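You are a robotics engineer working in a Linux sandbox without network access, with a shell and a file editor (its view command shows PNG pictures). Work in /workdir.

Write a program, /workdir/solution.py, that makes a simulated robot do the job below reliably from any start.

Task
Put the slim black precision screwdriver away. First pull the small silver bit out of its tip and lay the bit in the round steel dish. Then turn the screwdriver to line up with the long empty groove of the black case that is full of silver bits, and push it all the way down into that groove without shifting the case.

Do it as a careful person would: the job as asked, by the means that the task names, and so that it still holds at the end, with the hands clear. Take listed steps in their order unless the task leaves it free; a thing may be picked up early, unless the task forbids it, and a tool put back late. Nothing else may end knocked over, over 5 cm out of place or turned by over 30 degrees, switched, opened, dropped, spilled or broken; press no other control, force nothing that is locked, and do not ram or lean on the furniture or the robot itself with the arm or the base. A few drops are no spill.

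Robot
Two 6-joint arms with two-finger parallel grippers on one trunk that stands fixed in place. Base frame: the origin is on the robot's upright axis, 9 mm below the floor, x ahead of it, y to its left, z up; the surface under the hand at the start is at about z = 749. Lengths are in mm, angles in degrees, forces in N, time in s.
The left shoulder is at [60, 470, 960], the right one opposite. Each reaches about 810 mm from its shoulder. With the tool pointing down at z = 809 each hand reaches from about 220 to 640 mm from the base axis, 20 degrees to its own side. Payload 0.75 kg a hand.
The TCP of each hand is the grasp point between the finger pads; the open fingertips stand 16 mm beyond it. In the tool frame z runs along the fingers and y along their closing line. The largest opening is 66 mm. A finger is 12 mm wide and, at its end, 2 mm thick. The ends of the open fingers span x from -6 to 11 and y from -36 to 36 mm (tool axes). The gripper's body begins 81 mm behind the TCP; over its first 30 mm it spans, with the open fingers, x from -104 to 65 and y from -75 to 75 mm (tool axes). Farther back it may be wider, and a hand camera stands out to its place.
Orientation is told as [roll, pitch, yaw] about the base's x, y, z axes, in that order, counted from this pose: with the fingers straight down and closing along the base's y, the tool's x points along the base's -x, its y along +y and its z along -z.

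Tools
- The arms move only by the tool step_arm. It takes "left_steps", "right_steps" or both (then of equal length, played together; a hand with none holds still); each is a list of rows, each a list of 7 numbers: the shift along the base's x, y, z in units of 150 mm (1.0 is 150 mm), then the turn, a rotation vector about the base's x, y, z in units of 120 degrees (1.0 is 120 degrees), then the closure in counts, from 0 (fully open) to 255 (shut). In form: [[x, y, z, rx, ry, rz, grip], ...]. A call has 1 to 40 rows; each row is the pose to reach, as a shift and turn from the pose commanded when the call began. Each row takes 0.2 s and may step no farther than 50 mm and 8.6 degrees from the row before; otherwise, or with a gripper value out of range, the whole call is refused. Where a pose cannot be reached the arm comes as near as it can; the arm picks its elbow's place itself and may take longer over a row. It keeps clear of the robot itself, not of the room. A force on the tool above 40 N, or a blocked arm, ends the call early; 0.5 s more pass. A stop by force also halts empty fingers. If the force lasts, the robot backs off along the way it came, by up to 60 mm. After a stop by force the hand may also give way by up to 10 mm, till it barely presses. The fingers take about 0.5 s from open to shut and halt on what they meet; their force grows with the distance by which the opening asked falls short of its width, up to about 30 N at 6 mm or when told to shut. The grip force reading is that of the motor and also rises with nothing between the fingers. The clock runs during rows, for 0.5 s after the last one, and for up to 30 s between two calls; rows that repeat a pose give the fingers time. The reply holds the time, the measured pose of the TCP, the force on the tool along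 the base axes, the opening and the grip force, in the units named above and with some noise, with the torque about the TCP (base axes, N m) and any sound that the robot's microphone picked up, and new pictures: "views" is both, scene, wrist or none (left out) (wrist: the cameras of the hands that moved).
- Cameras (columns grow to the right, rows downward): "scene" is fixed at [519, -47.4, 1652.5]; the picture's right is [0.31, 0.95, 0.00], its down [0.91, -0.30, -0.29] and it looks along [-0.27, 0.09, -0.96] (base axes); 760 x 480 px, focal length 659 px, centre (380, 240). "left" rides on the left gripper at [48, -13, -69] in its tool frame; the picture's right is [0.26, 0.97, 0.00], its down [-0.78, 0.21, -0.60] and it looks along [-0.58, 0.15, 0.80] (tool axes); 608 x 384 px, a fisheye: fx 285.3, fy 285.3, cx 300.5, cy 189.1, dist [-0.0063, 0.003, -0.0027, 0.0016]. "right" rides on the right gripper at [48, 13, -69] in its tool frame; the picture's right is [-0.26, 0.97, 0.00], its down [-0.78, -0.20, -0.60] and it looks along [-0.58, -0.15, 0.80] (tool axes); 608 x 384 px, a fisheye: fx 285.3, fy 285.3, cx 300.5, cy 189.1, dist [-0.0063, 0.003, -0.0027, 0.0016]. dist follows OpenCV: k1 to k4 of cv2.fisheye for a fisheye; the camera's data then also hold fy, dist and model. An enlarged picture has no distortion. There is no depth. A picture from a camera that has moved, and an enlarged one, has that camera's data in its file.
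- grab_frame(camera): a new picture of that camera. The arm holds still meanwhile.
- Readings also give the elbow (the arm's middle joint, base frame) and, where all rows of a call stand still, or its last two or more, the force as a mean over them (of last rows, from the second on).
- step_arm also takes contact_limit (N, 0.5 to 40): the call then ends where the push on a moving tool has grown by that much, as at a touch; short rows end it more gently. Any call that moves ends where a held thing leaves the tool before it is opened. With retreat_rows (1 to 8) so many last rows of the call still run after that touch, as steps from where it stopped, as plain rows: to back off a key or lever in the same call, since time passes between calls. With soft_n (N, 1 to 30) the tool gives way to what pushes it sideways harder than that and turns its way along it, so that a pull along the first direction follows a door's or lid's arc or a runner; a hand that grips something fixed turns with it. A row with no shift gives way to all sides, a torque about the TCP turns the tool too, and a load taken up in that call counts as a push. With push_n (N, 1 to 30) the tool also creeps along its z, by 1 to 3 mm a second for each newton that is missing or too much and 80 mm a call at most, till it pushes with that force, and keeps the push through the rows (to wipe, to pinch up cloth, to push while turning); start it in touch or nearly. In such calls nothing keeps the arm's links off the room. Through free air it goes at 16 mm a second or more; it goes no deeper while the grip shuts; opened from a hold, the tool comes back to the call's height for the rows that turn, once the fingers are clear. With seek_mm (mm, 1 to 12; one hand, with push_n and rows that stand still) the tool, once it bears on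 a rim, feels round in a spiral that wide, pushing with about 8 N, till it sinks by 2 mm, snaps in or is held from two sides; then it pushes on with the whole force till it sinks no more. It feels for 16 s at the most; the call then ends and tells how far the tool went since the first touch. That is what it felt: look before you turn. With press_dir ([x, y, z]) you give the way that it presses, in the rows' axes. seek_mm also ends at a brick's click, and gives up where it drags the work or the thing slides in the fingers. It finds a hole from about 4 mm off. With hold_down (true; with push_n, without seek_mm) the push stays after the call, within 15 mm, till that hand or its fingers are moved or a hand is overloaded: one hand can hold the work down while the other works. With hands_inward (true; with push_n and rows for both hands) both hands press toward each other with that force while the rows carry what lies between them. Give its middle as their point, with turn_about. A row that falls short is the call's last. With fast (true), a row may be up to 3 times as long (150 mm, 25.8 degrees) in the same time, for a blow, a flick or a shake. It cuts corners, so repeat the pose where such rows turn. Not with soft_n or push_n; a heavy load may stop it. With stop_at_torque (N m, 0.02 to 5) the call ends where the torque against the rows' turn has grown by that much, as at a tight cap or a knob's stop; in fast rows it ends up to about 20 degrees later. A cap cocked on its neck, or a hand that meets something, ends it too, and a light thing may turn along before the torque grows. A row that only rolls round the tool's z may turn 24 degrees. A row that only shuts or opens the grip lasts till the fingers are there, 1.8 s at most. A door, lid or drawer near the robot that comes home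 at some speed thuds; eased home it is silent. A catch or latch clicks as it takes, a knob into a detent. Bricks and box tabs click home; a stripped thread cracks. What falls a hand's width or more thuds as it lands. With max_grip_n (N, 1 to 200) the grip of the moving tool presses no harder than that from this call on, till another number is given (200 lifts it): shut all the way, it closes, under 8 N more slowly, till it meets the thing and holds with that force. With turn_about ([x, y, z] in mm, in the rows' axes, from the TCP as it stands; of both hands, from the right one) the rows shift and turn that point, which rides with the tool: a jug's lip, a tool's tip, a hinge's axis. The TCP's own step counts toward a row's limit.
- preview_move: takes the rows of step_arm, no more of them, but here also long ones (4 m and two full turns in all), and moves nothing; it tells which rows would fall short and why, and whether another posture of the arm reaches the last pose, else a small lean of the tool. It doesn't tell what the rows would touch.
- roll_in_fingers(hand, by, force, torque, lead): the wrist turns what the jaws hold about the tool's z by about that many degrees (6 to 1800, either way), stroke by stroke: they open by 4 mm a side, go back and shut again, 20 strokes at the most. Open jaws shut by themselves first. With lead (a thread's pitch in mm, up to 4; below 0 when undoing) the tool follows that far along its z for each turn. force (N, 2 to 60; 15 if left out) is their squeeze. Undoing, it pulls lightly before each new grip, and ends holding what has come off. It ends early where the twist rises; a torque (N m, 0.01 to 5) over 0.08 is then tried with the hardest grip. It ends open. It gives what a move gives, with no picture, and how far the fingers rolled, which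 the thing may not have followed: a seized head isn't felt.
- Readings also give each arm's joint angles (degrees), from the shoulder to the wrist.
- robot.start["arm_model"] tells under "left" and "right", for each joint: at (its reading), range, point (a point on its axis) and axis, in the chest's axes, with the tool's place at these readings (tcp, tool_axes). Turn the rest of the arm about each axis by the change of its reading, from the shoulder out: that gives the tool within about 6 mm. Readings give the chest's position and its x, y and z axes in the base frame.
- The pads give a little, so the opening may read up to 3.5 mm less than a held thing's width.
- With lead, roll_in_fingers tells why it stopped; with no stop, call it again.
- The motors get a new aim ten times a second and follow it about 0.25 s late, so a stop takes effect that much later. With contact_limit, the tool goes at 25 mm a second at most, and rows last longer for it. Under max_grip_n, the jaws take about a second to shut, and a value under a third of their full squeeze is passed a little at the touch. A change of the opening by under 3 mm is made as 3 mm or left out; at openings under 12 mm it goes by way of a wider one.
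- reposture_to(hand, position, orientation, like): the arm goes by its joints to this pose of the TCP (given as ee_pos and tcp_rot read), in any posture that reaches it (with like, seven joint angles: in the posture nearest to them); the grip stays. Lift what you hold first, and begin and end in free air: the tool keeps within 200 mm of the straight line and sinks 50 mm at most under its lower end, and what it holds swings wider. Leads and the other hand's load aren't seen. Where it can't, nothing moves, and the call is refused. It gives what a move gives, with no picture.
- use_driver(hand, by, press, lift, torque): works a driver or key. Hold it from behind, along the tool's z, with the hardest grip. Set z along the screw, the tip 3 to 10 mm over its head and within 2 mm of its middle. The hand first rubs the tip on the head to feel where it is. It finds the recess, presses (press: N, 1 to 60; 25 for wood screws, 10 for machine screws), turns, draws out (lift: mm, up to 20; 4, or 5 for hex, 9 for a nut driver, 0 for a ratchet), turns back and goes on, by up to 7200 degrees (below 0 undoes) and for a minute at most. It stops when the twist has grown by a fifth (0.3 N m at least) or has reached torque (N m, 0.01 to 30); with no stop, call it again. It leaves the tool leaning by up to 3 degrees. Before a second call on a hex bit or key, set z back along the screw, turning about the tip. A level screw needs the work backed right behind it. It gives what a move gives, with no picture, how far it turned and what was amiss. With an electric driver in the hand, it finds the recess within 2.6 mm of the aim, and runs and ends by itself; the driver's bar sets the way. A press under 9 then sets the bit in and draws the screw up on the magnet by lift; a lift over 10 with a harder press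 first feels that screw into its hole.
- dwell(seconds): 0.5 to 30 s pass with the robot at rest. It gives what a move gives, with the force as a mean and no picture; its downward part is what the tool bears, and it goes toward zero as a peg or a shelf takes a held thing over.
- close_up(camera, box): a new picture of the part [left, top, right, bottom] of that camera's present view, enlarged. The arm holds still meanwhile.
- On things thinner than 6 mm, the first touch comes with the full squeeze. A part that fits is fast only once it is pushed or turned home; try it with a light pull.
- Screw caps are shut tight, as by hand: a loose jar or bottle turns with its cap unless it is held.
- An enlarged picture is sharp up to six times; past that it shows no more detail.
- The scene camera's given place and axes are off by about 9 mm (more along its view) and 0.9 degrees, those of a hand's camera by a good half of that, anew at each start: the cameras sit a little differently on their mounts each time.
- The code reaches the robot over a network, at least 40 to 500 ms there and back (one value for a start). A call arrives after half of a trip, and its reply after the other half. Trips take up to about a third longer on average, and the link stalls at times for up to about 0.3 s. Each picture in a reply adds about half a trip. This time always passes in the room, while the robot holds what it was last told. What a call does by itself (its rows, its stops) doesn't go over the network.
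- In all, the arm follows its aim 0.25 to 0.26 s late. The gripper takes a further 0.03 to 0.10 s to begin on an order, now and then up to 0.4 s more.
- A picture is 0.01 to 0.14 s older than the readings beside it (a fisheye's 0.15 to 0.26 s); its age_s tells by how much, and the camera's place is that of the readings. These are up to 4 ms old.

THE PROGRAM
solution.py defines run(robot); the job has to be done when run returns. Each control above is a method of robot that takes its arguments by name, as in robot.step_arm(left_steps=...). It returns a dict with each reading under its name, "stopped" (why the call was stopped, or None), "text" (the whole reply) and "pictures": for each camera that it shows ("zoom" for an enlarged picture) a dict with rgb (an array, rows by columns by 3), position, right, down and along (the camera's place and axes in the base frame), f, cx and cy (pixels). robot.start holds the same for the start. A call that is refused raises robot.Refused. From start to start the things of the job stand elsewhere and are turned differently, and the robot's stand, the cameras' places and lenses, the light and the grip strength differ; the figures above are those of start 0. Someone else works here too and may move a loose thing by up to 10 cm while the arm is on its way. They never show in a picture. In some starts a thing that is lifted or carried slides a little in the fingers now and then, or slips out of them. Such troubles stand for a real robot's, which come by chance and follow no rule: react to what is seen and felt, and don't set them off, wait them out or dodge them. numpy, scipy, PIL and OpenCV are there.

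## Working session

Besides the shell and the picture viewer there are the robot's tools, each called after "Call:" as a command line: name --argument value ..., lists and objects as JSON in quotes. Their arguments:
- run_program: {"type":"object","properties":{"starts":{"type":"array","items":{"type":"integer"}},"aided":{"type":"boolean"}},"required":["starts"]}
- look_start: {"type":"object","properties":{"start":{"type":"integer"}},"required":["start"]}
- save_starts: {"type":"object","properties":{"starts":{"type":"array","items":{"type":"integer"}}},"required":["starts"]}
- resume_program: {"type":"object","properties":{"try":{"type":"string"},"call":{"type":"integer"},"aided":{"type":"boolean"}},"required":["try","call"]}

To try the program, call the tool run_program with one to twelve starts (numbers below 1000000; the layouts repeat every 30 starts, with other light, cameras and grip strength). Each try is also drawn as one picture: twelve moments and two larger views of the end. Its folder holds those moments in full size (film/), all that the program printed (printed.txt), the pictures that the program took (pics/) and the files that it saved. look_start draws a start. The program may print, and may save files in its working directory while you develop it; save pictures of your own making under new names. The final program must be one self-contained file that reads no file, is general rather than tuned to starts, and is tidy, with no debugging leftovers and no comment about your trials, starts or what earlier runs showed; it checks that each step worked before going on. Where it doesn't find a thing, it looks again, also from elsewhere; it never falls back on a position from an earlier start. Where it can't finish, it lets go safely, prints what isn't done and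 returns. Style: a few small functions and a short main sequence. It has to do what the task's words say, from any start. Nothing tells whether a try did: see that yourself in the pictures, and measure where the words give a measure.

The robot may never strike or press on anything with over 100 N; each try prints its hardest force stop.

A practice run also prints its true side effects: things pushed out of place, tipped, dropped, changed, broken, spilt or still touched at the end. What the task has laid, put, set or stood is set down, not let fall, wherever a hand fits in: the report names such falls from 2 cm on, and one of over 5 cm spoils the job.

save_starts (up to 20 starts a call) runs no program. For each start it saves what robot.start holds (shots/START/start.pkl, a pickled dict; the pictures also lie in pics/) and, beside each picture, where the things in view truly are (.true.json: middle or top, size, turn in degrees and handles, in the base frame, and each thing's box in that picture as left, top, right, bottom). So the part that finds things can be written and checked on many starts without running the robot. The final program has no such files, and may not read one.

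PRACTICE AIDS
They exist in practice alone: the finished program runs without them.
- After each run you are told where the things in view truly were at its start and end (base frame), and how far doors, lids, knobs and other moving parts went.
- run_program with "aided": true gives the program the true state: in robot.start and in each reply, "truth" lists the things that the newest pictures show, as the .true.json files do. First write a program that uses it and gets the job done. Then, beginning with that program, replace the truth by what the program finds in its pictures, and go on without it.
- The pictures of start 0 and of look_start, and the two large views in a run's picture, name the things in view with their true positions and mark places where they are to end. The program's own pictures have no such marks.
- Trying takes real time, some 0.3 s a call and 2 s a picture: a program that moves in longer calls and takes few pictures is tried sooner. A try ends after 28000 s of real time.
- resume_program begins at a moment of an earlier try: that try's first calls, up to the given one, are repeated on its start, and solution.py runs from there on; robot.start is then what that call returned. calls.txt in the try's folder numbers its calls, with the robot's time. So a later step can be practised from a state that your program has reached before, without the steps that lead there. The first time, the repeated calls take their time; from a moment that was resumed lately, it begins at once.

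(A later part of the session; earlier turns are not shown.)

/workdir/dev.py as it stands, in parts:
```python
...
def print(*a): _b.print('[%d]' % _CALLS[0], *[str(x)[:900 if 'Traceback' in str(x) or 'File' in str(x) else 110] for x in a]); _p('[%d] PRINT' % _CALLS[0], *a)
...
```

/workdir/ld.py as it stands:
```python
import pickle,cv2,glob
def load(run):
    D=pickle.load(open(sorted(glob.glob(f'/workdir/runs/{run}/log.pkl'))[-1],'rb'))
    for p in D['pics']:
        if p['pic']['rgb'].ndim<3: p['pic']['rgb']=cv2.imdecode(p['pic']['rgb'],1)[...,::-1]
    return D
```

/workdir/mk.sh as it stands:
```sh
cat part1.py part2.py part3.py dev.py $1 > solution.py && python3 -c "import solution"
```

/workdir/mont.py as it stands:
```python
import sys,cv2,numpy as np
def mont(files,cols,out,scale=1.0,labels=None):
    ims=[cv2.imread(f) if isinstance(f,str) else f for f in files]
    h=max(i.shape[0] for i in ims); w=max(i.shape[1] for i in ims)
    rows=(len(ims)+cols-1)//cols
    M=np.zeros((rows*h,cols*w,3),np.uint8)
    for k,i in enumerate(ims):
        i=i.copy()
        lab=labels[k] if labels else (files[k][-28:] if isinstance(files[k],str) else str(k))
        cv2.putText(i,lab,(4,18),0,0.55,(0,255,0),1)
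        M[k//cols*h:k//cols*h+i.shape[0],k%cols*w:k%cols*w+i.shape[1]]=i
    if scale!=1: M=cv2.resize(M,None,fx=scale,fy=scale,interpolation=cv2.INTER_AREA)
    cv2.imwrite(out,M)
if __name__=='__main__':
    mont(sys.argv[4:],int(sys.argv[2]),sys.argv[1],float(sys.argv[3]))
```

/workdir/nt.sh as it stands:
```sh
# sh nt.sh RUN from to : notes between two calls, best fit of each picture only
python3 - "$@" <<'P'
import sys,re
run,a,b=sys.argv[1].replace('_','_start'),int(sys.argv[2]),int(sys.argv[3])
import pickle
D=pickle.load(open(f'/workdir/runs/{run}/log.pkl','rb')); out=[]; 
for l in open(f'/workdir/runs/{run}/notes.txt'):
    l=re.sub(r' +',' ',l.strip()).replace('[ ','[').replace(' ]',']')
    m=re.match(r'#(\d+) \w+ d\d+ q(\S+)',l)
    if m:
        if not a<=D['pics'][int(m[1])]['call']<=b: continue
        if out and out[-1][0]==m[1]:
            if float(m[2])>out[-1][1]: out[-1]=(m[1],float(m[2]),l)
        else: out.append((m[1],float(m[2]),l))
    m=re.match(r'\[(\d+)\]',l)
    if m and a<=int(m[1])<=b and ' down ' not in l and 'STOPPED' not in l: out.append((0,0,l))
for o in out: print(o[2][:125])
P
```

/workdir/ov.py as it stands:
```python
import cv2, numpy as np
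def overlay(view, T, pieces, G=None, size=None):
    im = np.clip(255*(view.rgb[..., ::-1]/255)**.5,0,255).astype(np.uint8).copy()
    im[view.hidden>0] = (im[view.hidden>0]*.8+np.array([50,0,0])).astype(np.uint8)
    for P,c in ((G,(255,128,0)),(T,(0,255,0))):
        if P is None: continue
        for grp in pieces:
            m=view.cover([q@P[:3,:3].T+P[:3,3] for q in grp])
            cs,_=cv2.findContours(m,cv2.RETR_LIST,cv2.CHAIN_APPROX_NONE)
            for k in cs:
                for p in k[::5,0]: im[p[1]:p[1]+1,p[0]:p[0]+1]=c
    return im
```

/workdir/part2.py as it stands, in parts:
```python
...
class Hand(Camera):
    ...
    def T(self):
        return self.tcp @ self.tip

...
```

```bash
cd /workdir && cat part1.py
```

```text
"""Puts the precision screwdriver away: its bit into the steel dish, itself into the case's groove.

The right hand holds the screwdriver and the left hand takes the bit. The joints' readings are some
millimetres and degrees off, so each hand finds its own fingertips and its target in its own camera
and closes the gap between them. Lengths are in mm, angles in degrees, poses are 4 x 4 matrices.
"""
from collections import namedtuple
from contextlib import suppress
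from itertools import product

import cv2
import numpy as np
from numpy.linalg import inv, norm
from scipy.ndimage import gaussian_filter1d, map_coordinates
from scipy.spatial.transform import Rotation


class Trouble(Exception):
    """A step did not work."""


# ---------------------------------------------------------------- geometry

UP = np.array([0., 0., 1.])
DOWN = np.diag([-1., 1., -1.])      # tool axes with the fingers straight down


def rot(axes, angles):
    return Rotation.from_euler(axes, angles, degrees=True).as_matrix()


def pose(R=np.eye(3), p=(0, 0, 0)):
    T = np.eye(4)
    T[:3, :3], T[:3, 3] = R, p
    return T


def shift(x=0., y=0., z=0.):
    return pose(p=(x, y, z))


def moved(T, by):
    return shift(*by) @ T


def apply(T, points):
    return np.asarray(points, float) @ T[:3, :3].T + T[:3, 3]


def turned(vector):
    return Rotation.from_rotvec(vector, degrees=True).as_matrix()


def turn_between(A, B):
    return Rotation.from_matrix(B[:3, :3] @ A[:3, :3].T).as_rotvec(degrees=True)


def heading(T):
    return np.degrees(np.arctan2(T[1, 0], T[0, 0]))


def upright(T):
    """The same place and x axis, rolled so that y is level."""
    slope = -np.degrees(np.arcsin(T[2, 0]))
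    return pose(rot('ZY', [heading(T), slope]), T[:3, 3])


def level(T, z):
    return pose(rot('z', heading(T)), (*T[:2, 3], z))


def apart(A, B):
    return norm((A - B)[:3, 3])


def pitched(angle):
    """Tool axes pointing down and, by this angle, away from the side of the hand's camera."""
    return pose(rot('y', -angle) @ DOWN)


# ---------------------------------------------------------------- shapes, each a list of convex pieces

def lathe(profile):
    a = np.linspace(0, 2 * np.pi, 20, endpoint=False)
    rings = [np.c_[np.full(20, x), r * np.cos(a), r * np.sin(a)] for x, r in profile]
    return [np.vstack(pair) for pair in zip(rings, rings[1:])]


def slab(half_x, half_y, radius, heights, x=0.):
    a = np.linspace(0, np.pi / 2, 8)
    corner = np.c_[half_x - radius + radius * np.cos(a), half_y - radius + radius * np.sin(a)]
    rim = np.vstack([corner * s for s in ((1, 1), (-1, 1), (-1, -1), (1, -1))]) + (x, 0)
    return [np.vstack([np.c_[rim, np.full(32, z)] for z in heights])]


def fingers(gap, sections):
    """Both fingers, from the middle between their tips; a section is (z, x from, x to, thickness)."""
    return [np.array([(x, side * (gap / 2 + y), z) for z, x0, x1, t in sections
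                      for x in (x0, x1) for y in (0, t)]) for side in (-1, 1)]


def placed(T, pieces):
    return [apply(T, piece) for piece in pieces]


FINGER_END = [(0, -5, 5, 1.5), (-30, -8.8, 11.5, 14.2)]
FINGER_ROOT = [(-28, -18, 12, 20), (-46, -18, 12, 20)]
WHOLE_FINGER = [(0, -5, 5, 1.5), (-70, -16, 23, 40)]

# Screwdriver: x runs along it from its middle to the socket. Case: x runs from the groove to the bits.
SOCKET, BIT_OUT, DRIVER_RADIUS = 54., 12., 6.
GROOVE_X, CASE_HEIGHT = -35.8, 20.
DISH_FLOOR, DISH_HEIGHT, DISH_RADIUS = 14., 29., 52.
CASE_TOP = slab(53, 65, 7, [CASE_HEIGHT - 2.5, CASE_HEIGHT - 2])
GROOVE = slab(7.6, 61, 5, [CASE_HEIGHT], GROOVE_X)

# `origin` and `seen_at` are heights over the table; a fit worse than `least_fit` is not believed.
Thing = namedtuple('Thing', 'name shape origin seen_at least_fit')
DRIVER = Thing('screwdriver', lathe([(-52.6, 6.5), (-42, 6.5), (-29, 5.6), (-19, 5.6), (-18, 5.95), (27.5, 5.95),
                                     (35, 3.85), (SOCKET, 3.72)]), 6., 6., .5)
DRIVER_CAP = lathe([(-54, 5.4), (-52.8, 5.9)])
DRIVER_END = lathe([(-54, 7), (-51, 7)])
DRIVER_CORE = lathe([(-52, 4.5), (-30, 4.5)])
DRIVER_HOLD = lathe([(-22, 8), (2, 8)])
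SOCKET_RIM = lathe([(SOCKET - .1, 3.72), (SOCKET, 3.72)])
BIT = lathe([(SOCKET, 2.2), (SOCKET + 3, 2.2), (SOCKET + 4, 1.6), (SOCKET + BIT_OUT, 1.2)])
NO_ROLL = (1, 1, 1, .001, 1, 1)
FRONT = Thing('tip of the screwdriver', lathe([(0, 6), (SOCKET + BIT_OUT, 6)]), 6., 6., .62)
CASE = Thing('case', slab(53, 65, 7, [0, CASE_HEIGHT]), 0., 12., .68)
DISH = Thing('dish', slab(DISH_RADIUS, DISH_RADIUS, DISH_RADIUS, [DISH_HEIGHT]), 0., 22., .62)


def relief(points):
    """The height of the case and its bits under points given in its frame."""
    x, y = points[..., 0], abs(points[..., 1])
    return np.select([(abs(x - 14.5) < 32) & (y < 55), (abs(x - GROOVE_X) < 8) & (y < 60), (abs(x) < 53) & (y < 65)],
                     [35., 7., CASE_HEIGHT])


def resting(driver):
    """The pose in the case's frame at which a screwdriver over this place comes to rest."""
    along, slopes = np.arange(-SOCKET, SOCKET), np.linspace(-.6, .6, 61)
    under = relief(apply(level(driver, 0), np.outer(along, (1, 0, 0)))) + np.where(along < 30, DRIVER_RADIUS, 4)
    heights = (under - np.outer(slopes, along)).max(1)
    lowest = np.argmin(heights - 6 * slopes)
    return level(driver, heights[lowest]) @ pose(rot('y', -np.degrees(np.arctan(slopes[lowest]))))


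# ---------------------------------------------------------------- pictures

class View:
    """A picture with its camera. `hidden` marks what the hand itself covers."""

    def __init__(self, picture):
        self.rgb = picture['rgb'].astype(np.float32)
        self.f, self.centre = picture['f'], np.array([picture['cx'], picture['cy']]) - .5
        axes = np.array([picture['right'], picture['down'], picture['along']]).T
        self.pose = pose(Rotation.from_matrix(axes).as_matrix(), picture['position'])
        self.fisheye = picture.get('model') == 'fisheye'
        self.light = cv2.GaussianBlur(self.rgb[..., 0] - .25 * self.rgb[..., 2], (0, 0), .8)
        self.hidden = np.zeros(self.light.shape, np.uint8)
        if self.fisheye:
            rows, columns = np.indices(self.light.shape)
            self.hidden[np.hypot(columns - self.centre[0], rows - self.centre[1]) > self.f] = 1

    def project(self, points):
        q = apply(inv(self.pose), points)
        if self.fisheye:
            r = norm(q[..., :2], axis=-1, keepdims=True) + 1e-9
            return q[..., :2] / r * np.arctan2(r, q[..., 2:]) * self.f + self.centre
        return q[..., :2] / np.maximum(q[..., 2:], 1) * self.f + self.centre

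    def scale(self, point):
        """Pixels per mm at a point."""
        return self.f / norm(point - self.pose[:3, 3])

    def cover(self, pieces, grow=0):
        mask = np.zeros(self.light.shape, np.uint8)
        for piece in pieces:
            corners = np.clip(self.project(piece), -5e3, 5e3).round().astype(np.int32)
            cv2.fillConvexPoly(mask, cv2.convexHull(corners), 1)
        return cv2.dilate(mask, np.ones((2 * grow + 1, 2 * grow + 1), np.uint8))

    def sample(self, points):
        """The colours at a grid of points, and whether each point is in plain sight."""
        u, v = np.moveaxis(self.project(points).astype(np.float32), -1, 0)
        hidden = cv2.remap(self.hidden, u, v, cv2.INTER_NEAREST, borderValue=1)
        return cv2.remap(self.rgb, u, v, cv2.INTER_LINEAR), hidden == 0


def outline(view, T, pieces, hidden):
    """Visible points on a shape's outline, in its own frame, with their outward normals in the picture."""
    points, normals = [], []
    for piece in pieces:
        uv = view.project(apply(T, piece))
        depth = apply(inv(view.pose) @ T, piece)[:, 2]
        a = cv2.convexHull(uv.astype(np.float32), returnPoints=False)[:, 0]
        b = np.roll(a, -1)
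        lengths = norm(uv[b] - uv[a], axis=1) + 1e-9
        ends = np.cumsum(lengths)
        at = np.arange(2, ends[-1], max(4, ends[-1] / 800))
        k = np.searchsorted(ends, at)
        a, b, t = a[k], b[k], 1 - (ends[k] - at) / lengths[k]
        t = t * depth[a] / (t * depth[a] + (1 - t) * depth[b])
        points.append(piece[a] + t[:, None] * (piece[b] - piece[a]))
        normals.append((uv[b] - uv[a])[:, ::-1] * (1, -1) / lengths[k, None])
    points, normals = np.vstack(points), np.vstack(normals)
    u, v = (view.project(apply(T, points)) + 2.5 * normals).round().astype(int).T
    keep = (u > 4) & (v > 4) & (u < hidden.shape[1] - 5) & (v < hidden.shape[0] - 5)
    keep[keep] = (hidden | view.cover(placed(T, pieces)))[v[keep], u[keep]] == 0
    return points[keep], normals[keep]


def find_edges(image, uv, normals, reach):
    """For each point the sharpest step from dark to light along its normal, and that step's contrast."""
    steps = np.arange(-reach - 8, reach + 8.01, .5)
    u, v = np.moveaxis(uv[:, None] + steps[:, None] * normals[:, None], -1, 0)
    lines = np.dstack([map_coordinates(channel, [v, u], order=1, mode='nearest') for channel in cv2.split(image)])
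    sharp, soft = (2 * gaussian_filter1d(lines, width, 1, order=1, mode='nearest') for width in (1.5, 8))
    size = np.sqrt((sharp ** 2).mean(2)) + 1e-6
    rise = (size - np.sqrt((soft ** 2).mean(2))) * (1 + sharp.mean(2) / size) / 2
    brightness = np.maximum(np.roll(lines.mean(2), 5, axis=1), 0) + 15
    score = rise / np.sqrt(brightness) * np.exp(-.5 * (steps / (1.2 * reach)) ** 2)
    rows, k = np.arange(len(uv)), score[:, 16:-16].argmax(1) + 16
    k += rise[rows[:, None], k[:, None] + np.arange(-2, 3)].argmax(1) - 2
    before, peak, after = (rise[rows, k + i] for i in (-1, 0, 1))
    fine = np.clip((after - before) / (2 * np.maximum(2 * peak - before - after, 1e-6)), -1, 1)
    return uv + (steps[k] + .5 * fine)[:, None] * normals, peak / brightness[rows, k]


# A dark shape in an image; `hidden` gives, for a pose, the mask of where its outline cannot be seen.
Part = namedtuple('Part', 'pieces image least_contrast hidden', defaults=[lambda T: 0])


def rough_fit(view, guess, parts, doubt, blur):
    """Of many small shifts and turns of the guess, the one whose outlines best follow the picture's slopes."""
    outlines = []
    for part in parts:
        points, normals = outline(view, guess, part.pieces, view.hidden | part.hidden(guess))
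        smooth = cv2.GaussianBlur(np.log(np.atleast_3d(part.image).mean(2).clip(0) + 20), (0, 0), blur)
        slope = np.dstack(np.gradient(smooth)[::-1]) * blur * (1 - view.hidden[..., None])
        every = len(points) // 70 + 1
        outlines.append((points[::every], normals[::every], np.pad(slope, ((1, 1), (1, 1), (0, 0)))))
    chance = np.random.default_rng(0)
    tries = chance.uniform(-1, 1, (4000, 6)) * doubt * (1.7, 1.7, 1.7, .7, .7, 1)
    for spread in (.3, .2, .1, 0):
        score = 0
        for points, normals, slope in outlines:
            offsets = tries[:, None, :3] + np.cross(np.radians(tries[:, None, 3:]), points)
            uv = view.project(apply(guess, points + offsets))
            u, v = np.moveaxis(np.clip(uv + 1.5, 0, np.array(slope.shape[1::-1]) - 1).astype(int), -1, 0)
            score += np.tanh(5 * (slope[v, u] * normals).sum(2)).sum(1)
        leaders = tries[np.argsort(-score * (1 - .02 * ((tries / doubt) ** 2).sum(1)))[:30]]
        tries = np.tile(leaders, (30, 1)) + chance.normal(0, spread, (900, 6)) * doubt
    return leaders[0]


def fit(view, guess, parts, doubt, slack=.3, rough=True):
    """Moves a pose till the outlines of its parts lie on the picture's edges.

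    `doubt` is how far the guess may be off along and about its axes. Returns the pose and, for each
    part, the share of its outline that lies within `slack` of an edge.
    """
    def at(x):
        return guess @ pose(turned(x[3:]), x[:3])

    def misses(x):
        return ((view.project(apply(at(x), points)) - edges) * normals).sum(1)

    pixels, stiffness = view.scale(guess[:3, 3]), np.diag(1 / np.square(doubt))
    reach = np.clip(max(doubt[:3]) * pixels / (3 if rough else 6), 6, 40)
    x = rough_fit(view, guess, parts, doubt, reach / 3) if rough else np.zeros(6)
    for reach in [*np.geomspace(reach, 4, 6), 4, 4]:
        found = []
        for number, part in enumerate(parts):
            points, normals = outline(view, at(x), part.pieces, view.hidden | part.hidden(at(x)))
            if len(points) < (1 if number else 15):
                return guess, np.zeros(len(parts))
            edges, contrast = find_edges(part.image, view.project(apply(at(x), points)), normals, round(reach))
            found.append((points, normals, edges, contrast > part.least_contrast, np.full(len(points), number)))
        points, normals, edges, clear, numbers = map(np.concatenate, zip(*found))
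        for _ in range(5):
            miss = misses(x)
            slopes = np.array([(misses(x + .01 * step) - miss) / .01 for step in np.eye(6)])
            scale = max(.8, reach / 4)
            weights = clear / (1 + (miss / scale) ** 2) / (2.5 * scale) ** 2
            x = x - np.linalg.solve(slopes * weights @ slopes.T + stiffness, slopes @ (weights * miss) + stiffness @ x)
    good = clear & (abs(misses(x)) < max(1.6, slack * pixels))
    return at(x), np.array([good[numbers == number].mean() for number in range(len(parts))])


def without_glints(image, size):
    """The picture without bright specks narrower than so many pixels."""
    size = int(np.clip(size, 2, 14)) | 1
    return cv2.morphologyEx(image, cv2.MORPH_OPEN, np.ones((size, size), np.uint8))


def greyness(rgb):
    return 1 - (rgb[..., 0] - rgb[..., 2]) / (rgb[..., 0] + rgb[..., 2] + 30)


def colourfulness(view):
    return np.clip(1 - greyness(cv2.GaussianBlur(view.rgb, (0, 0), 1.2)), 0, .25) * 400


def cap_edge(view):
    """Seen from behind, the screwdriver's black body ends at the near edge of its silver cap."""
    return Part(DRIVER_CAP, 255 - cv2.GaussianBlur(view.rgb, (0, 0), .8), .015,
                lambda T: 1 - view.cover(placed(T, DRIVER_CORE)))


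def driver_body(view, guess, covered):
    image = without_glints(cv2.GaussianBlur(view.rgb, (0, 0), .8), 1.5 * view.scale(guess[:3, 3]))
    return Part(DRIVER.shape, image, .015, lambda T: view.cover(placed(T, covered), 2))


def fit_driver(view, guess, doubt):
    behind = apply(inv(guess), view.pose[:3, 3])[0] < -60
    parts = [driver_body(view, guess, DRIVER_END), cap_edge(view)] if behind else [driver_body(view, guess, [])]
    T, shares = fit(view, guess, parts, np.multiply(doubt, NO_ROLL))
    return upright(T), .8 * shares[0] + .2 * shares[-1]


def fit_driver_front(view, guess, doubt):
    body = driver_body(view, guess, DRIVER_HOLD + BIT)
    rim = Part(SOCKET_RIM, body.image, .015, lambda T: view.cover(placed(T, DRIVER.shape + BIT)))
    T, shares = fit(view, guess, [body, rim, rim], np.multiply(doubt, NO_ROLL))
    return upright(T), .85 * shares[0] + .15 * shares[1]


def fit_dish(view, guess, doubt):
    rim = Part(DISH.shape, colourfulness(view), .015)
    T, shares = fit(view, guess, [rim], np.minimum(doubt, (99, 99, 99, 1, 1, 1)), 2)
    return T, shares[0]


def fit_case(view, guess, doubt):
    """By its grey top, since the walls mirror the table; the groove tells which way round it lies."""
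    top = Part(CASE_TOP, cv2.erode(cv2.medianBlur(colourfulness(view), 5), None), .035)
    groove = Part(GROOVE, cv2.GaussianBlur(view.rgb.mean(2), (0, 0), 1.2), .008)
    T, top_share = fit(view, guess, [top], doubt, .8)
    _, groove_share = fit(view, T, [groove], (.7, .7, .3, .1, .1, .2), .8, rough=False)
    return T, (top_share[0] * groove_share[0]) ** .5


def fit_thing(view, thing, guess, doubt):
    """The thing's pose in a close picture, `doubt` mm or so from the guess, and how well it fits, from 0 to 1."""
    fitters = {DRIVER.name: fit_driver, FRONT.name: fit_driver_front, CASE.name: fit_case, DISH.name: fit_dish}
    return fitters[thing.name](view, guess, (doubt, doubt, doubt, min(doubt / 3, 4), min(doubt / 3, 4), doubt / 2))


def best(results):
    return max(results, key=lambda result: result[1])


def socket_empty(view, guess):
    """Without the bit, the socket's mouth is a black hole."""
    driver, quality = fit_thing(view, FRONT, guess, 3)
    y, z = np.mgrid[-1:1.1:.5, -1:1.1:.5]
    mouth, _ = view.sample(apply(driver, np.dstack([0 * y + SOCKET, y, z])))
    return quality > FRONT.least_fit and np.median(mouth) < .12 * np.median(view.rgb)


def disc(size):
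    return cv2.getStructuringElement(cv2.MORPH_ELLIPSE, (size, size))


def lying_bit(view, place, reach, on_wood):
    """The bit near a place, seen as a small, long patch of sharp edges on a plain ground; None if there is none."""
    y, x = np.mgrid[-reach - 15:reach + 15:1 / 3, -reach - 15:reach + 15:1 / 3]
    rgb, seen = view.sample(np.dstack([x, y, 0 * x]) + place)
    fine, coarse = (cv2.GaussianBlur(np.log(rgb + 40) - .5 * np.log(300 - rgb), (0, 0), width) for width in (1, 2))
    sharpness, warmth = norm(fine - coarse, axis=2), 1 - greyness(cv2.GaussianBlur(rgb, (0, 0), 2))
    foreign = ~seen | on_wood & (warmth < .6 * np.percentile(warmth, 80))
    ground = cv2.dilate(cv2.erode(np.uint8(foreign), disc(31)), disc(49)) == 0
    for least in np.maximum(np.geomspace(.25, .09, 7), 5 * np.median(sharpness)):
        sharp = cv2.morphologyEx(np.uint8(ground & (sharpness > least)), cv2.MORPH_CLOSE, disc(7))
        for patch in cv2.findContours(sharp, cv2.RETR_LIST, cv2.CHAIN_APPROX_SIMPLE)[0]:
            patch = np.float32(patch) / 3 - reach - 15
            (u, v), (a, b), angle = cv2.minAreaRect(patch)
            away = np.hypot(x - u, y - v)
            shortest = 16 if ground[away < 8].all() else 9
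            if shortest < max(a, b) < 27 and 4.5 < min(a, b) < 10 and cv2.contourArea(patch) > .45 * a * b:
                around = ground & (abs(away - 19) < 5)
                plain = np.sum(sharpness[around] < .05) / (around.sum() + 500)
                note('   #%d bit' % view.n, np.array([u, v, a, b, angle]), float(least), cv2.contourArea(patch) / a / b, plain)
                if np.hypot(u, v) < reach and plain > (.75 if on_wood else .5):
                    return pose(rot('z', angle + 90 * (b > a)), place + (u, v, 0))


def driver_by_case(before, after, case):
    """The screwdriver's pose in the case's frame, from the change between two pictures; None if it is not there."""
    y, x = np.mgrid[-170:170:.5, -170:170:.5]
    points = np.dstack([x, y, 0 * x + CASE_HEIGHT])
    old, new = (cv2.GaussianBlur(view.sample(apply(case, points))[0], (0, 0), 1.5) for view in (before, after))
    lighter = np.log((new[..., 0] + 10) / (old[..., 0] + 10))
    lighter -= np.median(lighter)
    greyer = np.log((1.1 - greyness(old)).clip(.05) / (1.1 - greyness(new)).clip(.05))
    changed = (greyer - lighter > .8) & (relief(points) == 0) | (lighter > .25) & (abs(x) < 62) & (abs(y) < 72)
    changed = cv2.morphologyEx(np.uint8(changed), cv2.MORPH_OPEN, disc(7))
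    changed = cv2.morphologyEx(changed, cv2.MORPH_CLOSE, disc(25))
    count, labels = cv2.connectedComponents(changed)
    for patch in (points[labels == label] for label in range(1, count)):
        axis = np.linalg.eigh(np.cov(patch.T))[1][:, -1]
        along = (patch - patch.mean(0)) @ axis
        if 75 < np.ptp(along) < 125 and len(patch) / 4 < 18 * np.ptp(along):
            to_middle = axis * (along.min() + along.max()) / 2
            middle, eye = patch.mean(0) + to_middle, apply(inv(case), after.pose[:3, 3])
            driver = pose(rot('z', np.degrees(np.arctan2(to_middle[1], to_middle[0]))), middle)
            return resting(moved(driver, (eye - middle) * (resting(driver)[2, 3] - CASE_HEIGHT) / eye[2]))


# ---------------------------------------------------------------- the table from above

CELL = 1.5
PLAN_X, PLAN_Y = np.meshgrid(np.arange(160, 700, CELL), np.arange(-420, 560, CELL), indexing='ij')


def plan(view, z):
    """The picture laid flat at a height: what is in sight, and how light and how grey it is against the wood."""
    rgb, seen = view.sample(np.dstack([PLAN_X, PLAN_Y, np.full_like(PLAN_X, z)]))
    eye = view.pose[:3, 3]
    seen &= np.hypot(PLAN_X - eye[0], PLAN_Y - eye[1]) < 2.2 * (eye[2] - z)
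    light, grey = rgb[..., 0] - .25 * rgb[..., 2], greyness(rgb)
    wood = seen & (grey < .82) & (light > 50)
    light /= np.median(light[wood]) if wood.any() else 255
    lit = seen & (light > .7)
    usual = np.median(grey[lit]) if lit.any() else .5
    return seen, light, np.clip((grey - usual) / (.93 - usual), 0, 1)


def average(image, angle, region):
    """The picture's mean over a region around each cell; `region` tests x and y in axes turned by the angle."""
    n = int(95 / CELL)
    inside = region(*np.tensordot(rot('z', -angle)[:2, :2], CELL * np.mgrid[-n:n + 1, -n:n + 1], 1))
    return cv2.filter2D(image.astype(np.float32), -1, (inside / inside.sum()).astype(np.float32))


def likeness(view, thing, table):
    """For each turn and each cell of the plan, how much the picture looks like the thing there."""
    seen, light, grey = plan(view, table + thing.seen_at)
    turns = range(0, 180, 5)
    if thing is DRIVER:
        around = cv2.morphologyEx(cv2.GaussianBlur(light, (0, 0), 1), cv2.MORPH_CLOSE, np.ones((15, 15), np.uint8))
        like = np.clip((1 - light / np.maximum(around, .25)) * 1.6, 0, 1) * (around > .25) * seen
        busy = np.maximum(like, (light < .6) * grey) * seen
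        return [average(like, a, lambda x, y: (abs(x) < 50) & (abs(y) < 4))
                - 1.2 * average(busy, a, lambda x, y: (abs(x) < 55) & (abs(abs(y) - 15) < 4))
                - .3 * average(busy, a, lambda x, y: (abs(abs(x) - 78) < 8) & (abs(y) < 6)) for a in turns]
    if thing is CASE:
        like = np.where(seen, np.clip((.62 - light) / .3, 0, 1), .4)
        return [average(like, a, lambda x, y: np.maximum(abs(x) - 53, abs(y) - 65) < -6)
                - average(like, a, lambda x, y: abs(np.maximum(abs(x) - 53, abs(y) - 65) - 12) < 5) for a in turns]
    like = np.where(seen, grey * np.clip(light * 4 - .6, 0, 1), .4)
    return [average(like, 0, lambda x, y: np.hypot(x, y) < 42)
            - average(like, 0, lambda x, y: abs(np.hypot(x, y) - 60) < 5)]


def candidates(view, thing, table, count=3):
    """Rough poses where the picture looks most like the thing, the likeliest first."""
    scores = np.array(likeness(view, thing, table))
    peaks, found = scores.max(0), []
    while len(found) < count and peaks.max() > .3:
        i, j = np.unravel_index(peaks.argmax(), peaks.shape)
        place = (PLAN_X[i, j], PLAN_Y[i, j], table + thing.origin)
        found.append(pose(rot('z', 5 * scores[:, i, j].argmax()), place))
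        peaks[np.hypot(PLAN_X - place[0], PLAN_Y - place[1]) < 60] = 0
    return found


def bare_spot(view, table, driver):
    """A place within reach of both hands with much bare table around it; the screwdriver does not count."""
    seen, light, _ = plan(view, table)
    light = cv2.GaussianBlur(light, (0, 0), 1)
    rough = cv2.morphologyEx(light, cv2.MORPH_GRADIENT, np.ones((5, 5), np.uint8)) > .22
    along, across, _ = np.moveaxis(apply(inv(driver), np.dstack([PLAN_X, PLAN_Y, 0 * PLAN_X + table])), -1, 0)
    bare = seen & (light > .5) & ~rough | (abs(along) < 80) & (abs(across) < 20)
    room = cv2.distanceTransform(bare.astype(np.uint8), cv2.DIST_L2, 5) * CELL
    score = np.minimum(room, 90) - .15 * np.hypot(PLAN_X - 340, PLAN_Y - 10)
    score[(np.hypot(PLAN_X - 60, abs(PLAN_Y) + 470) > 610) | (PLAN_X < 300)] = -np.inf
    i, j = np.unravel_index(score.argmax(), score.shape)
    return np.array([PLAN_X[i, j], PLAN_Y[i, j], table])
```

```bash
cd /workdir && sh mk.sh && ls runs | tail -12 && cat runs/037_start108/printed.txt | head -30; cat runs/037_start109/printed.txt | head -30; ls runs/037_start109 runs/037_start109/pics | head -80
```

```text
036_start71
036_start73
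037_start102
037_start104
037_start105
037_start106
037_start107
037_start108
037_start109
037_start110
037_start111
037_start112
pull_bit: the left arm was stopped: stopped in row 4 (left hand): the held thing left the tool; the commanded pose is now the measured one
pull_bit: the left arm was stopped: stopped in row 4 (left hand): the held thing left the tool; the commanded pose is now the measured one
stow_driver: the right hand does not reach far enough
stow_driver: the right hand does not reach far enough
stow_driver: the right hand does not reach far enough
stow_driver: the right hand does not reach far enough
stow_driver: the right hand does not reach far enough
stow_driver: the right hand does not reach far enough
stow_driver: the right hand does not reach far enough
stow_driver: the right hand does not reach far enough
stow_driver: the right hand does not reach far enough
stow_driver: the right hand does not reach far enough
stow_driver: the right hand does not get to its place
stow_driver: the right hand does not reach far enough
stow_driver: the right hand does not reach far enough
stow_driver: the right hand does not reach far enough
Not done: push the screwdriver into the groove
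pull_bit: the screwdriver is no longer where the right hand saw it
pull_bit: the screwdriver is no longer where the right hand saw it
pull_bit: the screwdriver is no longer where the right hand saw it
pull_bit: the screwdriver is no longer where the right hand saw it
pull_bit: the screwdriver is no longer where the right hand saw it
pull_bit: the screwdriver is no longer where the right hand saw it
pull_bit: the screwdriver is no longer where the right hand saw it
pull_bit: the screwdriver is no longer where the right hand saw it
pull_bit: the screwdriver is no longer where the right hand saw it
pull_bit: the screwdriver is no longer where the right hand saw it
pull_bit: the screwdriver is no longer where the right hand saw it
pull_bit: the screwdriver is no longer where the right hand saw it
Not done: pull the bit out; lay the bit in the dish; push the screwdriver into the groove
runs/037_start109:
calls.txt
film
film.png
pics
printed.txt
solution.py

runs/037_start109/pics:
000_left.json
000_left.png
000_right.json
000_right.png
000_scene.json
000_scene.png
004_scene.json
004_scene.png
005_zoom.json
005_zoom.png
006_scene.json
006_scene.png
007_zoom.json
007_zoom.png
008_scene.json
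008_scene.png
009_zoom.json
009_zoom.png
010_zoom.json
010_zoom.png
011_scene.json
011_scene.png
013_zoom.json
013_zoom.png
017_zoom.json
017_zoom.png
022_left.json
022_left.png
023_zoom.json
023_zoom.png
028_zoom.json
028_zoom.png
031_zoom.json
031_zoom.png
060_right.json
060_right.png
061_zoom.json
061_zoom.png
062_zoom.json
062_zoom.png
063_zoom.json
063_zoom.png
068_zoom.json
068_zoom.png
075_right.json
075_right.png
076_zoom.json
076_zoom.png
077_zoom.json
077_zoom.png
078_zoom.json
078_zoom.png
082_zoom.json
082_zoom.png
088_right.json
088_right.png
089_zoom.json
089_zoom.png
091_zoom.json
091_zoom.png
092_zoom.json
092_zoom.png
096_zoom.json
096_zoom.png
102_right.json
102_right.png
103_zoom.json
103_zoom.png
104_zoom.json
104_zoom.png
105_zoom.json
```

Call:
run_program --starts '[108,109]'

```text
start 108: the program ran to its end; ended at 610 s after 390 calls; force stops 0; side effects: none; picture: runs/038_start108/film.png
truly, at the start (base frame, mm): precision screwdriver middle [503.0, 147.0, 737.0], turned 12.0 degrees; steel parts dish middle [494.0, 367.0, 746.0], turned 43.0 degrees; bit case groove top [426.0, -8.0, 738.0], turned 171.0 degrees; nut socket bit middle [439.0, -63.0, 752.0], turned 171.0 degrees; thick hex bit middle [441.0, -52.0, 752.0], turned 171.0 degrees; thin hex bit middle [443.0, -41.0, 752.0], turned 171.0 degrees; nut socket bit middle [454.0, -65.0, 752.0], turned 171.0 degrees; flat-tip bit middle [444.0, -30.0, 752.0], turned 171.0 degrees; thick hex bit middle [455.0, -54.0, 752.0], turned 171.0 degrees; pointed bit middle [446.0, -20.0, 752.0], turned 171.0 degrees; nut socket bit middle [447.0, -9.0, 752.0], turned 171.0 degrees; thin hex bit middle [457.0, -43.0, 752.0], turned 171.0 degrees; nut socket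 bit middle [468.0, -67.0, 752.0], turned 171.0 degrees; flat-tip bit middle [459.0, -33.0, 752.0], turned 171.0 degrees; checker test button middle [627.0, 271.0, 759.0], slid to -0.0 (shut 0.0, open 2.0); pointed bit middle [460.0, -22.0, 752.0], turned 171.0 degrees
truly, at the end (base frame, mm): precision screwdriver middle [426.0, -9.0, 745.0], turned 171.0 degrees; steel parts dish middle [493.0, 367.0, 746.0], turned 43.0 degrees; bit case groove top [426.0, -8.0, 738.0], turned 171.0 degrees; cross-head bit middle [495.0, 367.0, 747.0], turned 16.0 degrees; motor driver board middle [564.0, 516.0, 736.0], turned 6.0 degrees; soldering iron stand middle [599.0, 610.0, 754.0], turned 6.0 degrees; brass tip cleaner middle [520.0, 772.0, 743.0], turned 6.0 degrees; solder reel middle [556.0, 712.0, 742.0], turned 26.0 degrees
truly, parts that move: checker test button slides from 0 (shut) to 2 (open) mm: -0 at the start, -0 to -0 on the way, -0 at the end; charger start button slides from 0 (shut) to 2 (open) mm: -0 at the start, -0 to -0 on the way, -0 at the end; kitchen scale tare button slides from 0 (shut) to 2 (open) mm: -0 at the start, -0 to -0 on the way, -0 at the end
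[73] pull_bit: the right arm was stopped: stopped in row 4 (right hand): the held thing left the tool; the commande
[189] stow_driver: the right hand does not reach far enough
[201] stow_driver: the right hand does not reach far enough
[214] stow_driver: the right hand does not reach far enough
[231] stow_driver: the right hand does not reach far enough
[248] stow_driver: the right hand does not reach far enough
[263] stow_driver: the right hand does not reach far enough
[276] stow_driver: the right hand does not reach far enough
[287] stow_driver: the right hand does not reach far enough
[302] stow_driver: the right hand does not reach far enough
[320] stow_driver: the right hand does not reach far enough
[338] stow_driver: the right hand does not reach far enough
[356] stow_driver: the right hand does not reach far enough
[374] stow_driver: the right hand does not reach far enough
[387] stow_driver: the right hand does not reach far enough
[390] Not done: push the screwdriver into the groove

start 109: the program ran to its end; ended at 248 s after 174 calls; force stops 0; side effects: none; picture: runs/038_start109/film.png
truly, at the start (base frame, mm): precision screwdriver middle [457.0, 135.0, 741.0], turned 12.0 degrees; steel parts dish middle [269.0, 215.0, 749.0], turned -89.0 degrees; bit case groove top [381.0, -21.0, 741.0], turned 171.0 degrees; checker test button middle [581.0, 259.0, 762.0], slid to -0.0 (shut 0.0, open 2.0); nut socket bit middle [394.0, -75.0, 756.0], turned 172.0 degrees; pointed bit middle [408.0, 22.0, 756.0], turned 171.0 degrees; thick hex bit middle [395.0, -64.0, 756.0], turned 172.0 degrees; pointed bit middle [423.0, 20.0, 756.0], turned 172.0 degrees; thin hex bit middle [397.0, -54.0, 756.0], turned 172.0 degrees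; nut socket bit middle [408.0, -77.0, 755.0], turned 172.0 degrees; flat-tip bit middle [398.0, -43.0, 756.0], turned 172.0 degrees; pointed bit middle [437.0, 18.0, 756.0], turned 172.0 degrees; thick hex bit middle [410.0, -67.0, 756.0], turned 172.0 degrees; pointed bit middle [400.0, -32.0, 756.0], turned 172.0 degrees; nut socket bit middle [402.0, -21.0, 755.0], turned 172.0 degrees; thin hex bit middle [411.0, -56.0, 756.0], turned 172.0 degrees
truly, at the end (base frame, mm): precision screwdriver middle [380.0, -17.0, 748.0], turned 172.0 degrees; steel parts dish middle [269.0, 215.0, 749.0], turned -89.0 degrees; bit case groove top [381.0, -21.0, 741.0], turned 171.0 degrees; motor driver board middle [517.0, 504.0, 740.0], turned 6.0 degrees; cross-head bit middle [265.0, 211.0, 750.0], turned 161.0 degrees; soldering iron stand middle [552.0, 598.0, 758.0], turned 6.0 degrees; solder reel middle [509.0, 700.0, 745.0], turned 26.0 degrees; brass tip cleaner middle [473.0, 760.0, 748.0], turned 6.0 degrees; soldering iron middle [583.0, 602.0, 769.0], turned 10.0 degrees; charger start button middle [623.0, 420.0, 762.0], slid to -0.0 (shut 0.0, open 2.0); battery charger middle [634.0, 451.0, 750.0], turned 6.0 degrees; solder wick spool middle [543.0, 765.0, 738.0], turned 56.0 degrees
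truly, parts that move: checker test button slides from 0 (shut) to 2 (open) mm: -0 at the start, -0 to -0 on the way, -0 at the end; charger start button slides from 0 (shut) to 2 (open) mm: -0 at the start, -0 to -0 on the way, -0 at the end
[55] pull_bit: the screwdriver is no longer where the right hand saw it
```

```bash
cd /workdir && sh nt.sh 038_109 0 90; echo; sh nt.sh 038_108 150 232; cat sh2.py
```

```text
#4 screw d12 q1.00 [483. 123.4 769.8] [-2. -1.3 1.8] [-0.2 1.2 2.2]
#6 case d12 q1.00 [450.1 -35.8 748.7] [-2.4 -4.3 8.7] [-0.9 -1.3 1.4]
#8 dish d12 q1.00 [300. 203.2 750.] [-4. -3.8 10.] [-1.7 -1.4 -0.]
[10] == done look_around
[12] tips left [3.4 4.6 15.6] 0.91
[15] tips right [4.4 1.2 19.5] 0.93
[16] == done measure_fingers
[16] handover left [0. -25. 0.] 0.0
#14 screw d12 q0.91 [452.5 150.9 738.9] [-9.2 -5.6 14.9] [-0.7 3.6 2.6]
#15 screw d11 q0.82 [455.9 152.9 742.5] [3.9 2.3 2.5] [-0. 0. 1.]
#16 screw d7 q0.83 [458.7 151.9 741.7] [2.8 -0.9 -0.9] [0.2 -0.8 -0.1]
[32] at grasp [-8.3 0.6 -5.2] want [-8. 0. -3.9] [2.4 -7. 13.4]
#20 screw d12 q0.82 [318.6 1. 750.1] [-10.4 -13.6 4.1] [2. -6. -1.7]
#21 screw d11 q0.00 [318.6 1. 750.1] [0. 0. 0.] [0. -0. -0.]
[55] PRINT pull_bit: the screwdriver is no longer where the right hand saw it
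#23 screw d12 q0.81 [318. 0.6 749.7] [26. 8.1 3.7] [1.5 -5.1 3.]
#24 screw d12 q0.83 [318.5 0.7 749.6] [-0.1 -0.2 3.6] [2. -6.2 0.1]
#25 screw d12 q0.54 [326.1 0.1 748.8] [7.9 -0.6 -1.3] [1.2 -3.7 -0.3]
#26 screw d7 q0.69 [322.8 -2. 747.8] [-3.3 -2. -1.] [-0.7 2.1 -0.3]
[83] at grasp [-11.5 -2.9 -12.7] want [-8. 0. -3.9] [-0.3 5.3 9.9]
[89] held q 0.41 0.78 11.5 [-18.5 -0. -3.9] [-16.8 0.6 -8.8] [-0.1 -4.1 0.4]

[151] held q 0.86 0.96 11.4 [-6.9 -0.2 -7.4] [-7.3 -0.1 -8.1] [2.2 0.9 -0.2]
#48 case d12 q0.96 [460.7 -31.7 720.9] [3.7 4.3 -10.8] [-4.8 -0.9 -1.8]
#49 case d8 q0.76 [460.8 -27.3 723.6] [0.1 4.4 2.7] [0.3 -0.5 0.3]
#50 case d6 q0.98 [461.1 -25.3 725.5] [0.3 2. 1.9] [0.1 -0.1 -0.]
#51 case d5 q0.88 [461.1 -24. 726.2] [0. 1.3 0.8] [-0.2 -0.2 -0.]
[171] held q 1.0 0.43 11.4 [-6.8 -0.1 -8.1] [-4.3 -2. -9.5] [0.1 -1. 1.1]
#54 case d12 q0.90 [465.4 -28.2 732.1] [-0.6 6.3 0.4] [-4.4 -2.8 1.2]
#55 case d9 q0.87 [463.8 -23.3 734.8] [-1.6 4.9 -2.7] [-0.2 -0.1 0.]
#56 case d5 q0.86 [462.5 -21.5 734.9] [-1.3 1.8 -2.7] [0.3 0.1 0.2]
[189] PRINT stow_driver: the right hand does not reach far enough
#58 case d12 q0.97 [464.6 -29. 730.7] [-2.9 5.5 -1.] [-4.6 -2.7 1.3]
#59 case d10 q0.88 [463.5 -23.2 734.6] [-1.1 5.8 -1.9] [-0.1 -0.2 -0.1]
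#60 case d5 q0.87 [462.6 -21.5 734.9] [-0.9 1.7 0.3] [0.1 0.1 0.2]
[201] PRINT stow_driver: the right hand does not reach far enough
#62 case d12 q0.97 [464.2 -29. 730.6] [-3.3 5.5 -1.1] [-4.7 -2.6 1.3]
#63 case d10 q0.87 [463.6 -23.1 734.6] [-0.7 5.9 -1.8] [-0. -0.3 -0.1]
#64 case d4 q0.85 [462.2 -21.5 734.9] [-1.4 1.6 0.3] [0.2 0.1 0.2]
[214] PRINT stow_driver: the right hand does not reach far enough
#66 case d12 q0.95 [464.3 -28.7 730.8] [-3.2 5.8 -0.9] [-4.6 -2.6 1.4]
#67 case d9 q0.87 [463.5 -22.9 734.3] [-0.8 5.8 3.5] [0. -0.3 -0.1]
#68 case d4 q0.85 [462.4 -21.4 734.9] [-1.1 1.5 -2.1] [0.2 0.1 0.2]
[231] PRINT stow_driver: the right hand does not reach far enough
# python3 sh2.py RUN cols scale n n n ...   (pictures by number, with the best fit drawn)
import sys,pickle,glob
exec(open('part1.py').read())
from ld import load
from ov import overlay
from mont import mont
ims=[];lab=[];D=None
for a in sys.argv[3:]:
    if '_' in a: run=a; D=load(a.replace('_','_start') if 'start' not in a else a); continue
    for n in (range(int(a.split('-')[0]),int(a.split('-')[1])+1) if '-' in a else [int(a)]):
        if n>=len(D['pics']): continue
        v=View(D['pics'][n]['pic']); F=[e for e in D['log'] if e.get('n')==n]
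        if F:
            e=max(F,key=lambda e:e['q']); v.hidden=np.unpackbits(e['hidden'])[:v.hidden.size].reshape(v.hidden.shape)
            th={'screwdriver':[DRIVER.shape],'front':[DRIVER.shape],'case':[CASE.shape,GROOVE,CASE_TOP],'dish':[DISH.shape]}.get(e['thing'],[])
            ims.append(overlay(v,e['T'],th)); lab.append('%s #%d q%.2f'%(run[-3:],n,e['q']))
        else: ims.append(overlay(v,None,[])); lab.append('%s #%d'%(run[-3:],n))
S=int(float(sys.argv[2]))
out=[]
for i in ims:
    k=S/max(i.shape[:2]); out.append(cv2.resize(i,None,fx=k,fy=k,interpolation=cv2.INTER_AREA))
mont(out,int(sys.argv[1]),'v/a.png',1,lab)
```

View /workdir/runs/037_start109/film.png

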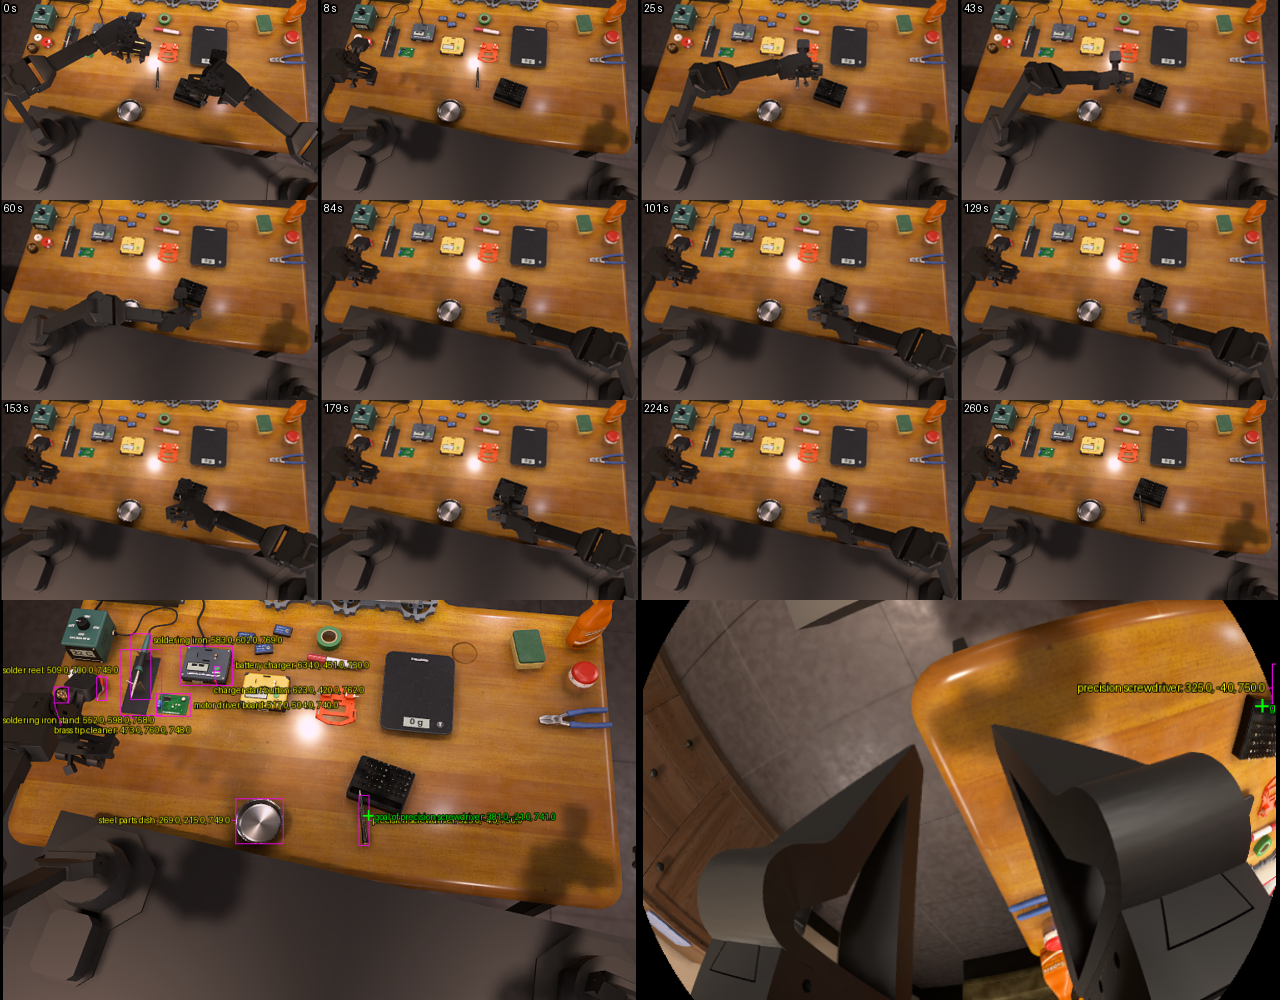

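```bash
cd /workdir && ls shots | tr '\n' ' '; cat ld.py; ls shots/0 shots/0/pics; python3 - <<'P'
import json,glob
d=json.load(open(glob.glob('/workdir/shots/0/pics/*scene.true.json')[0]))
print(type(d), (d if isinstance(d,list) else d.get('things',d))[:2] if isinstance(d,list) else list(d)[:5])
P
ls runs/*/notes.txt | wc -l
```

```text
0 1 10 11 12 13 14 15 16 17 18 19 2 20 21 22 23 24 25 26 27 28 29 3 30 31 32 33 34 35 36 37 38 39 4 5 6 7 8 9 import pickle,cv2,glob
def load(run):
    D=pickle.load(open(sorted(glob.glob(f'/workdir/runs/{run}/log.pkl'))[-1],'rb'))
    for p in D['pics']:
        if p['pic']['rgb'].ndim<3: p['pic']['rgb']=cv2.imdecode(p['pic']['rgb'],1)[...,::-1]
    return D
shots/0:
pics
start.pkl

shots/0/pics:
000_left.json
000_left.png
000_left.true.json
000_right.json
000_right.png
000_right.true.json
000_scene.json
000_scene.png
000_scene.true.json
<class 'dict'> ['time_s', 'things']
76
```

```bash
cd /workdir && cat > o1.py <<'P'
import json,glob,pickle,re,numpy as np
np.set_printoptions(precision=0,suppress=True,linewidth=170)
def tr(s):
    out={}
    for f in glob.glob(f'shots/{s}/pics/*.true.json'):
        for t in json.load(open(f))['things']:
            if t['name']=='bit case groove':
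                a=np.radians(t['yaw']); d=np.array([np.cos(a),np.sin(a)]); d*=np.sign(d[0])
                out['case']=np.array(t['top'][:2])+35.8*d; out['yaw']=t['yaw']; out['g']=t['top']
            if 'precision' in t['name']: out['screwdriver']=np.array(t['centre'][:2])
            if 'dish' in t['name']: out['dish']=np.array(t['centre'][:2])
    return out
for s in (0,30,1,31,18,19): print(s,tr(s))
rows={}
for f in sorted(glob.glob('runs/*/log.pkl')):
    s=int(re.search(r'start(\d+)',f)[1]) if 'start' in f else None
    if s is None or f<'runs/022': continue
    D=pickle.load(open(f,'rb')); T=tr(s%30); r={}
    for e in D['log']:
        if 'n' in e and e['q']>.75 and e['thing'] in T:
            p=D['pics'][e['n']]; c=[x for x in D['log'] if x.get('call')==p['call']]
            if not c: continue
            cam=c[0]['kw'].get('camera')
            r.setdefault((cam,e['thing']),e['T'][:2,3]-T[e['thing']])
    rows[s]=r
keys=[('scene','case'),('scene','screwdriver'),('scene','dish'),('right','case'),('left','dish'),('left','screwdriver')]
for k in keys:
    a=np.array([r[k] for r in rows.values() if k in r]); print(k,len(a),'mean',a.mean(0),'sd',a.std(0),'min',a.min(0),'max',a.max(0))
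P
python3 o1.py
```

```text
0 {'screwdriver': array([449.,  29.]), 'dish': array([447., 133.]), 'case': array([ 397., -127.]), 'yaw': 168.0, 'g': [362.0, -120.0, 756.0]}
30 {'screwdriver': array([449.,  29.]), 'dish': array([446., 133.]), 'case': array([ 397., -127.]), 'yaw': 168.0, 'g': [362.0, -120.0, 756.0]}
1 {'screwdriver': array([478.,   7.]), 'dish': array([342., 250.]), 'case': array([ 414., -145.]), 'yaw': 163.0, 'g': [380.0, -135.0, 744.0]}
31 {'screwdriver': array([478.,   7.]), 'dish': array([342., 250.]), 'case': array([ 414., -145.]), 'yaw': 163.0, 'g': [380.0, -135.0, 744.0]}
18 {'screwdriver': array([503., 147.]), 'dish': array([494., 367.]), 'case': array([461., -14.]), 'yaw': 171.0, 'g': [426.0, -8.0, 738.0]}
19 {'screwdriver': array([457., 135.]), 'dish': array([269., 215.]), 'case': array([416., -27.]), 'yaw': 171.0, 'g': [381.0, -21.0, 741.0]}
('scene', 'case') 49 mean [ 0. -1.] sd [12. 11.] min [-25. -29.] max [34. 22.]
('scene', 'screwdriver') 49 mean [-1. -0.] sd [12. 11.] min [-27. -31.] max [33. 23.]
('scene', 'dish') 49 mean [-1. -4.] sd [13. 13.] min [-36. -30.] max [31. 21.]
('right', 'case') 44 mean [ 1. -1.] sd [6. 7.] min [-18. -18.] max [17. 12.]
('left', 'dish') 49 mean [-2.  1.] sd [8. 5.] min [-23. -13.] max [15. 11.]
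('left', 'screwdriver') 31 mean [ 4. 10.] sd [42. 41.] min [-17. -12.] max [234. 230.]
```

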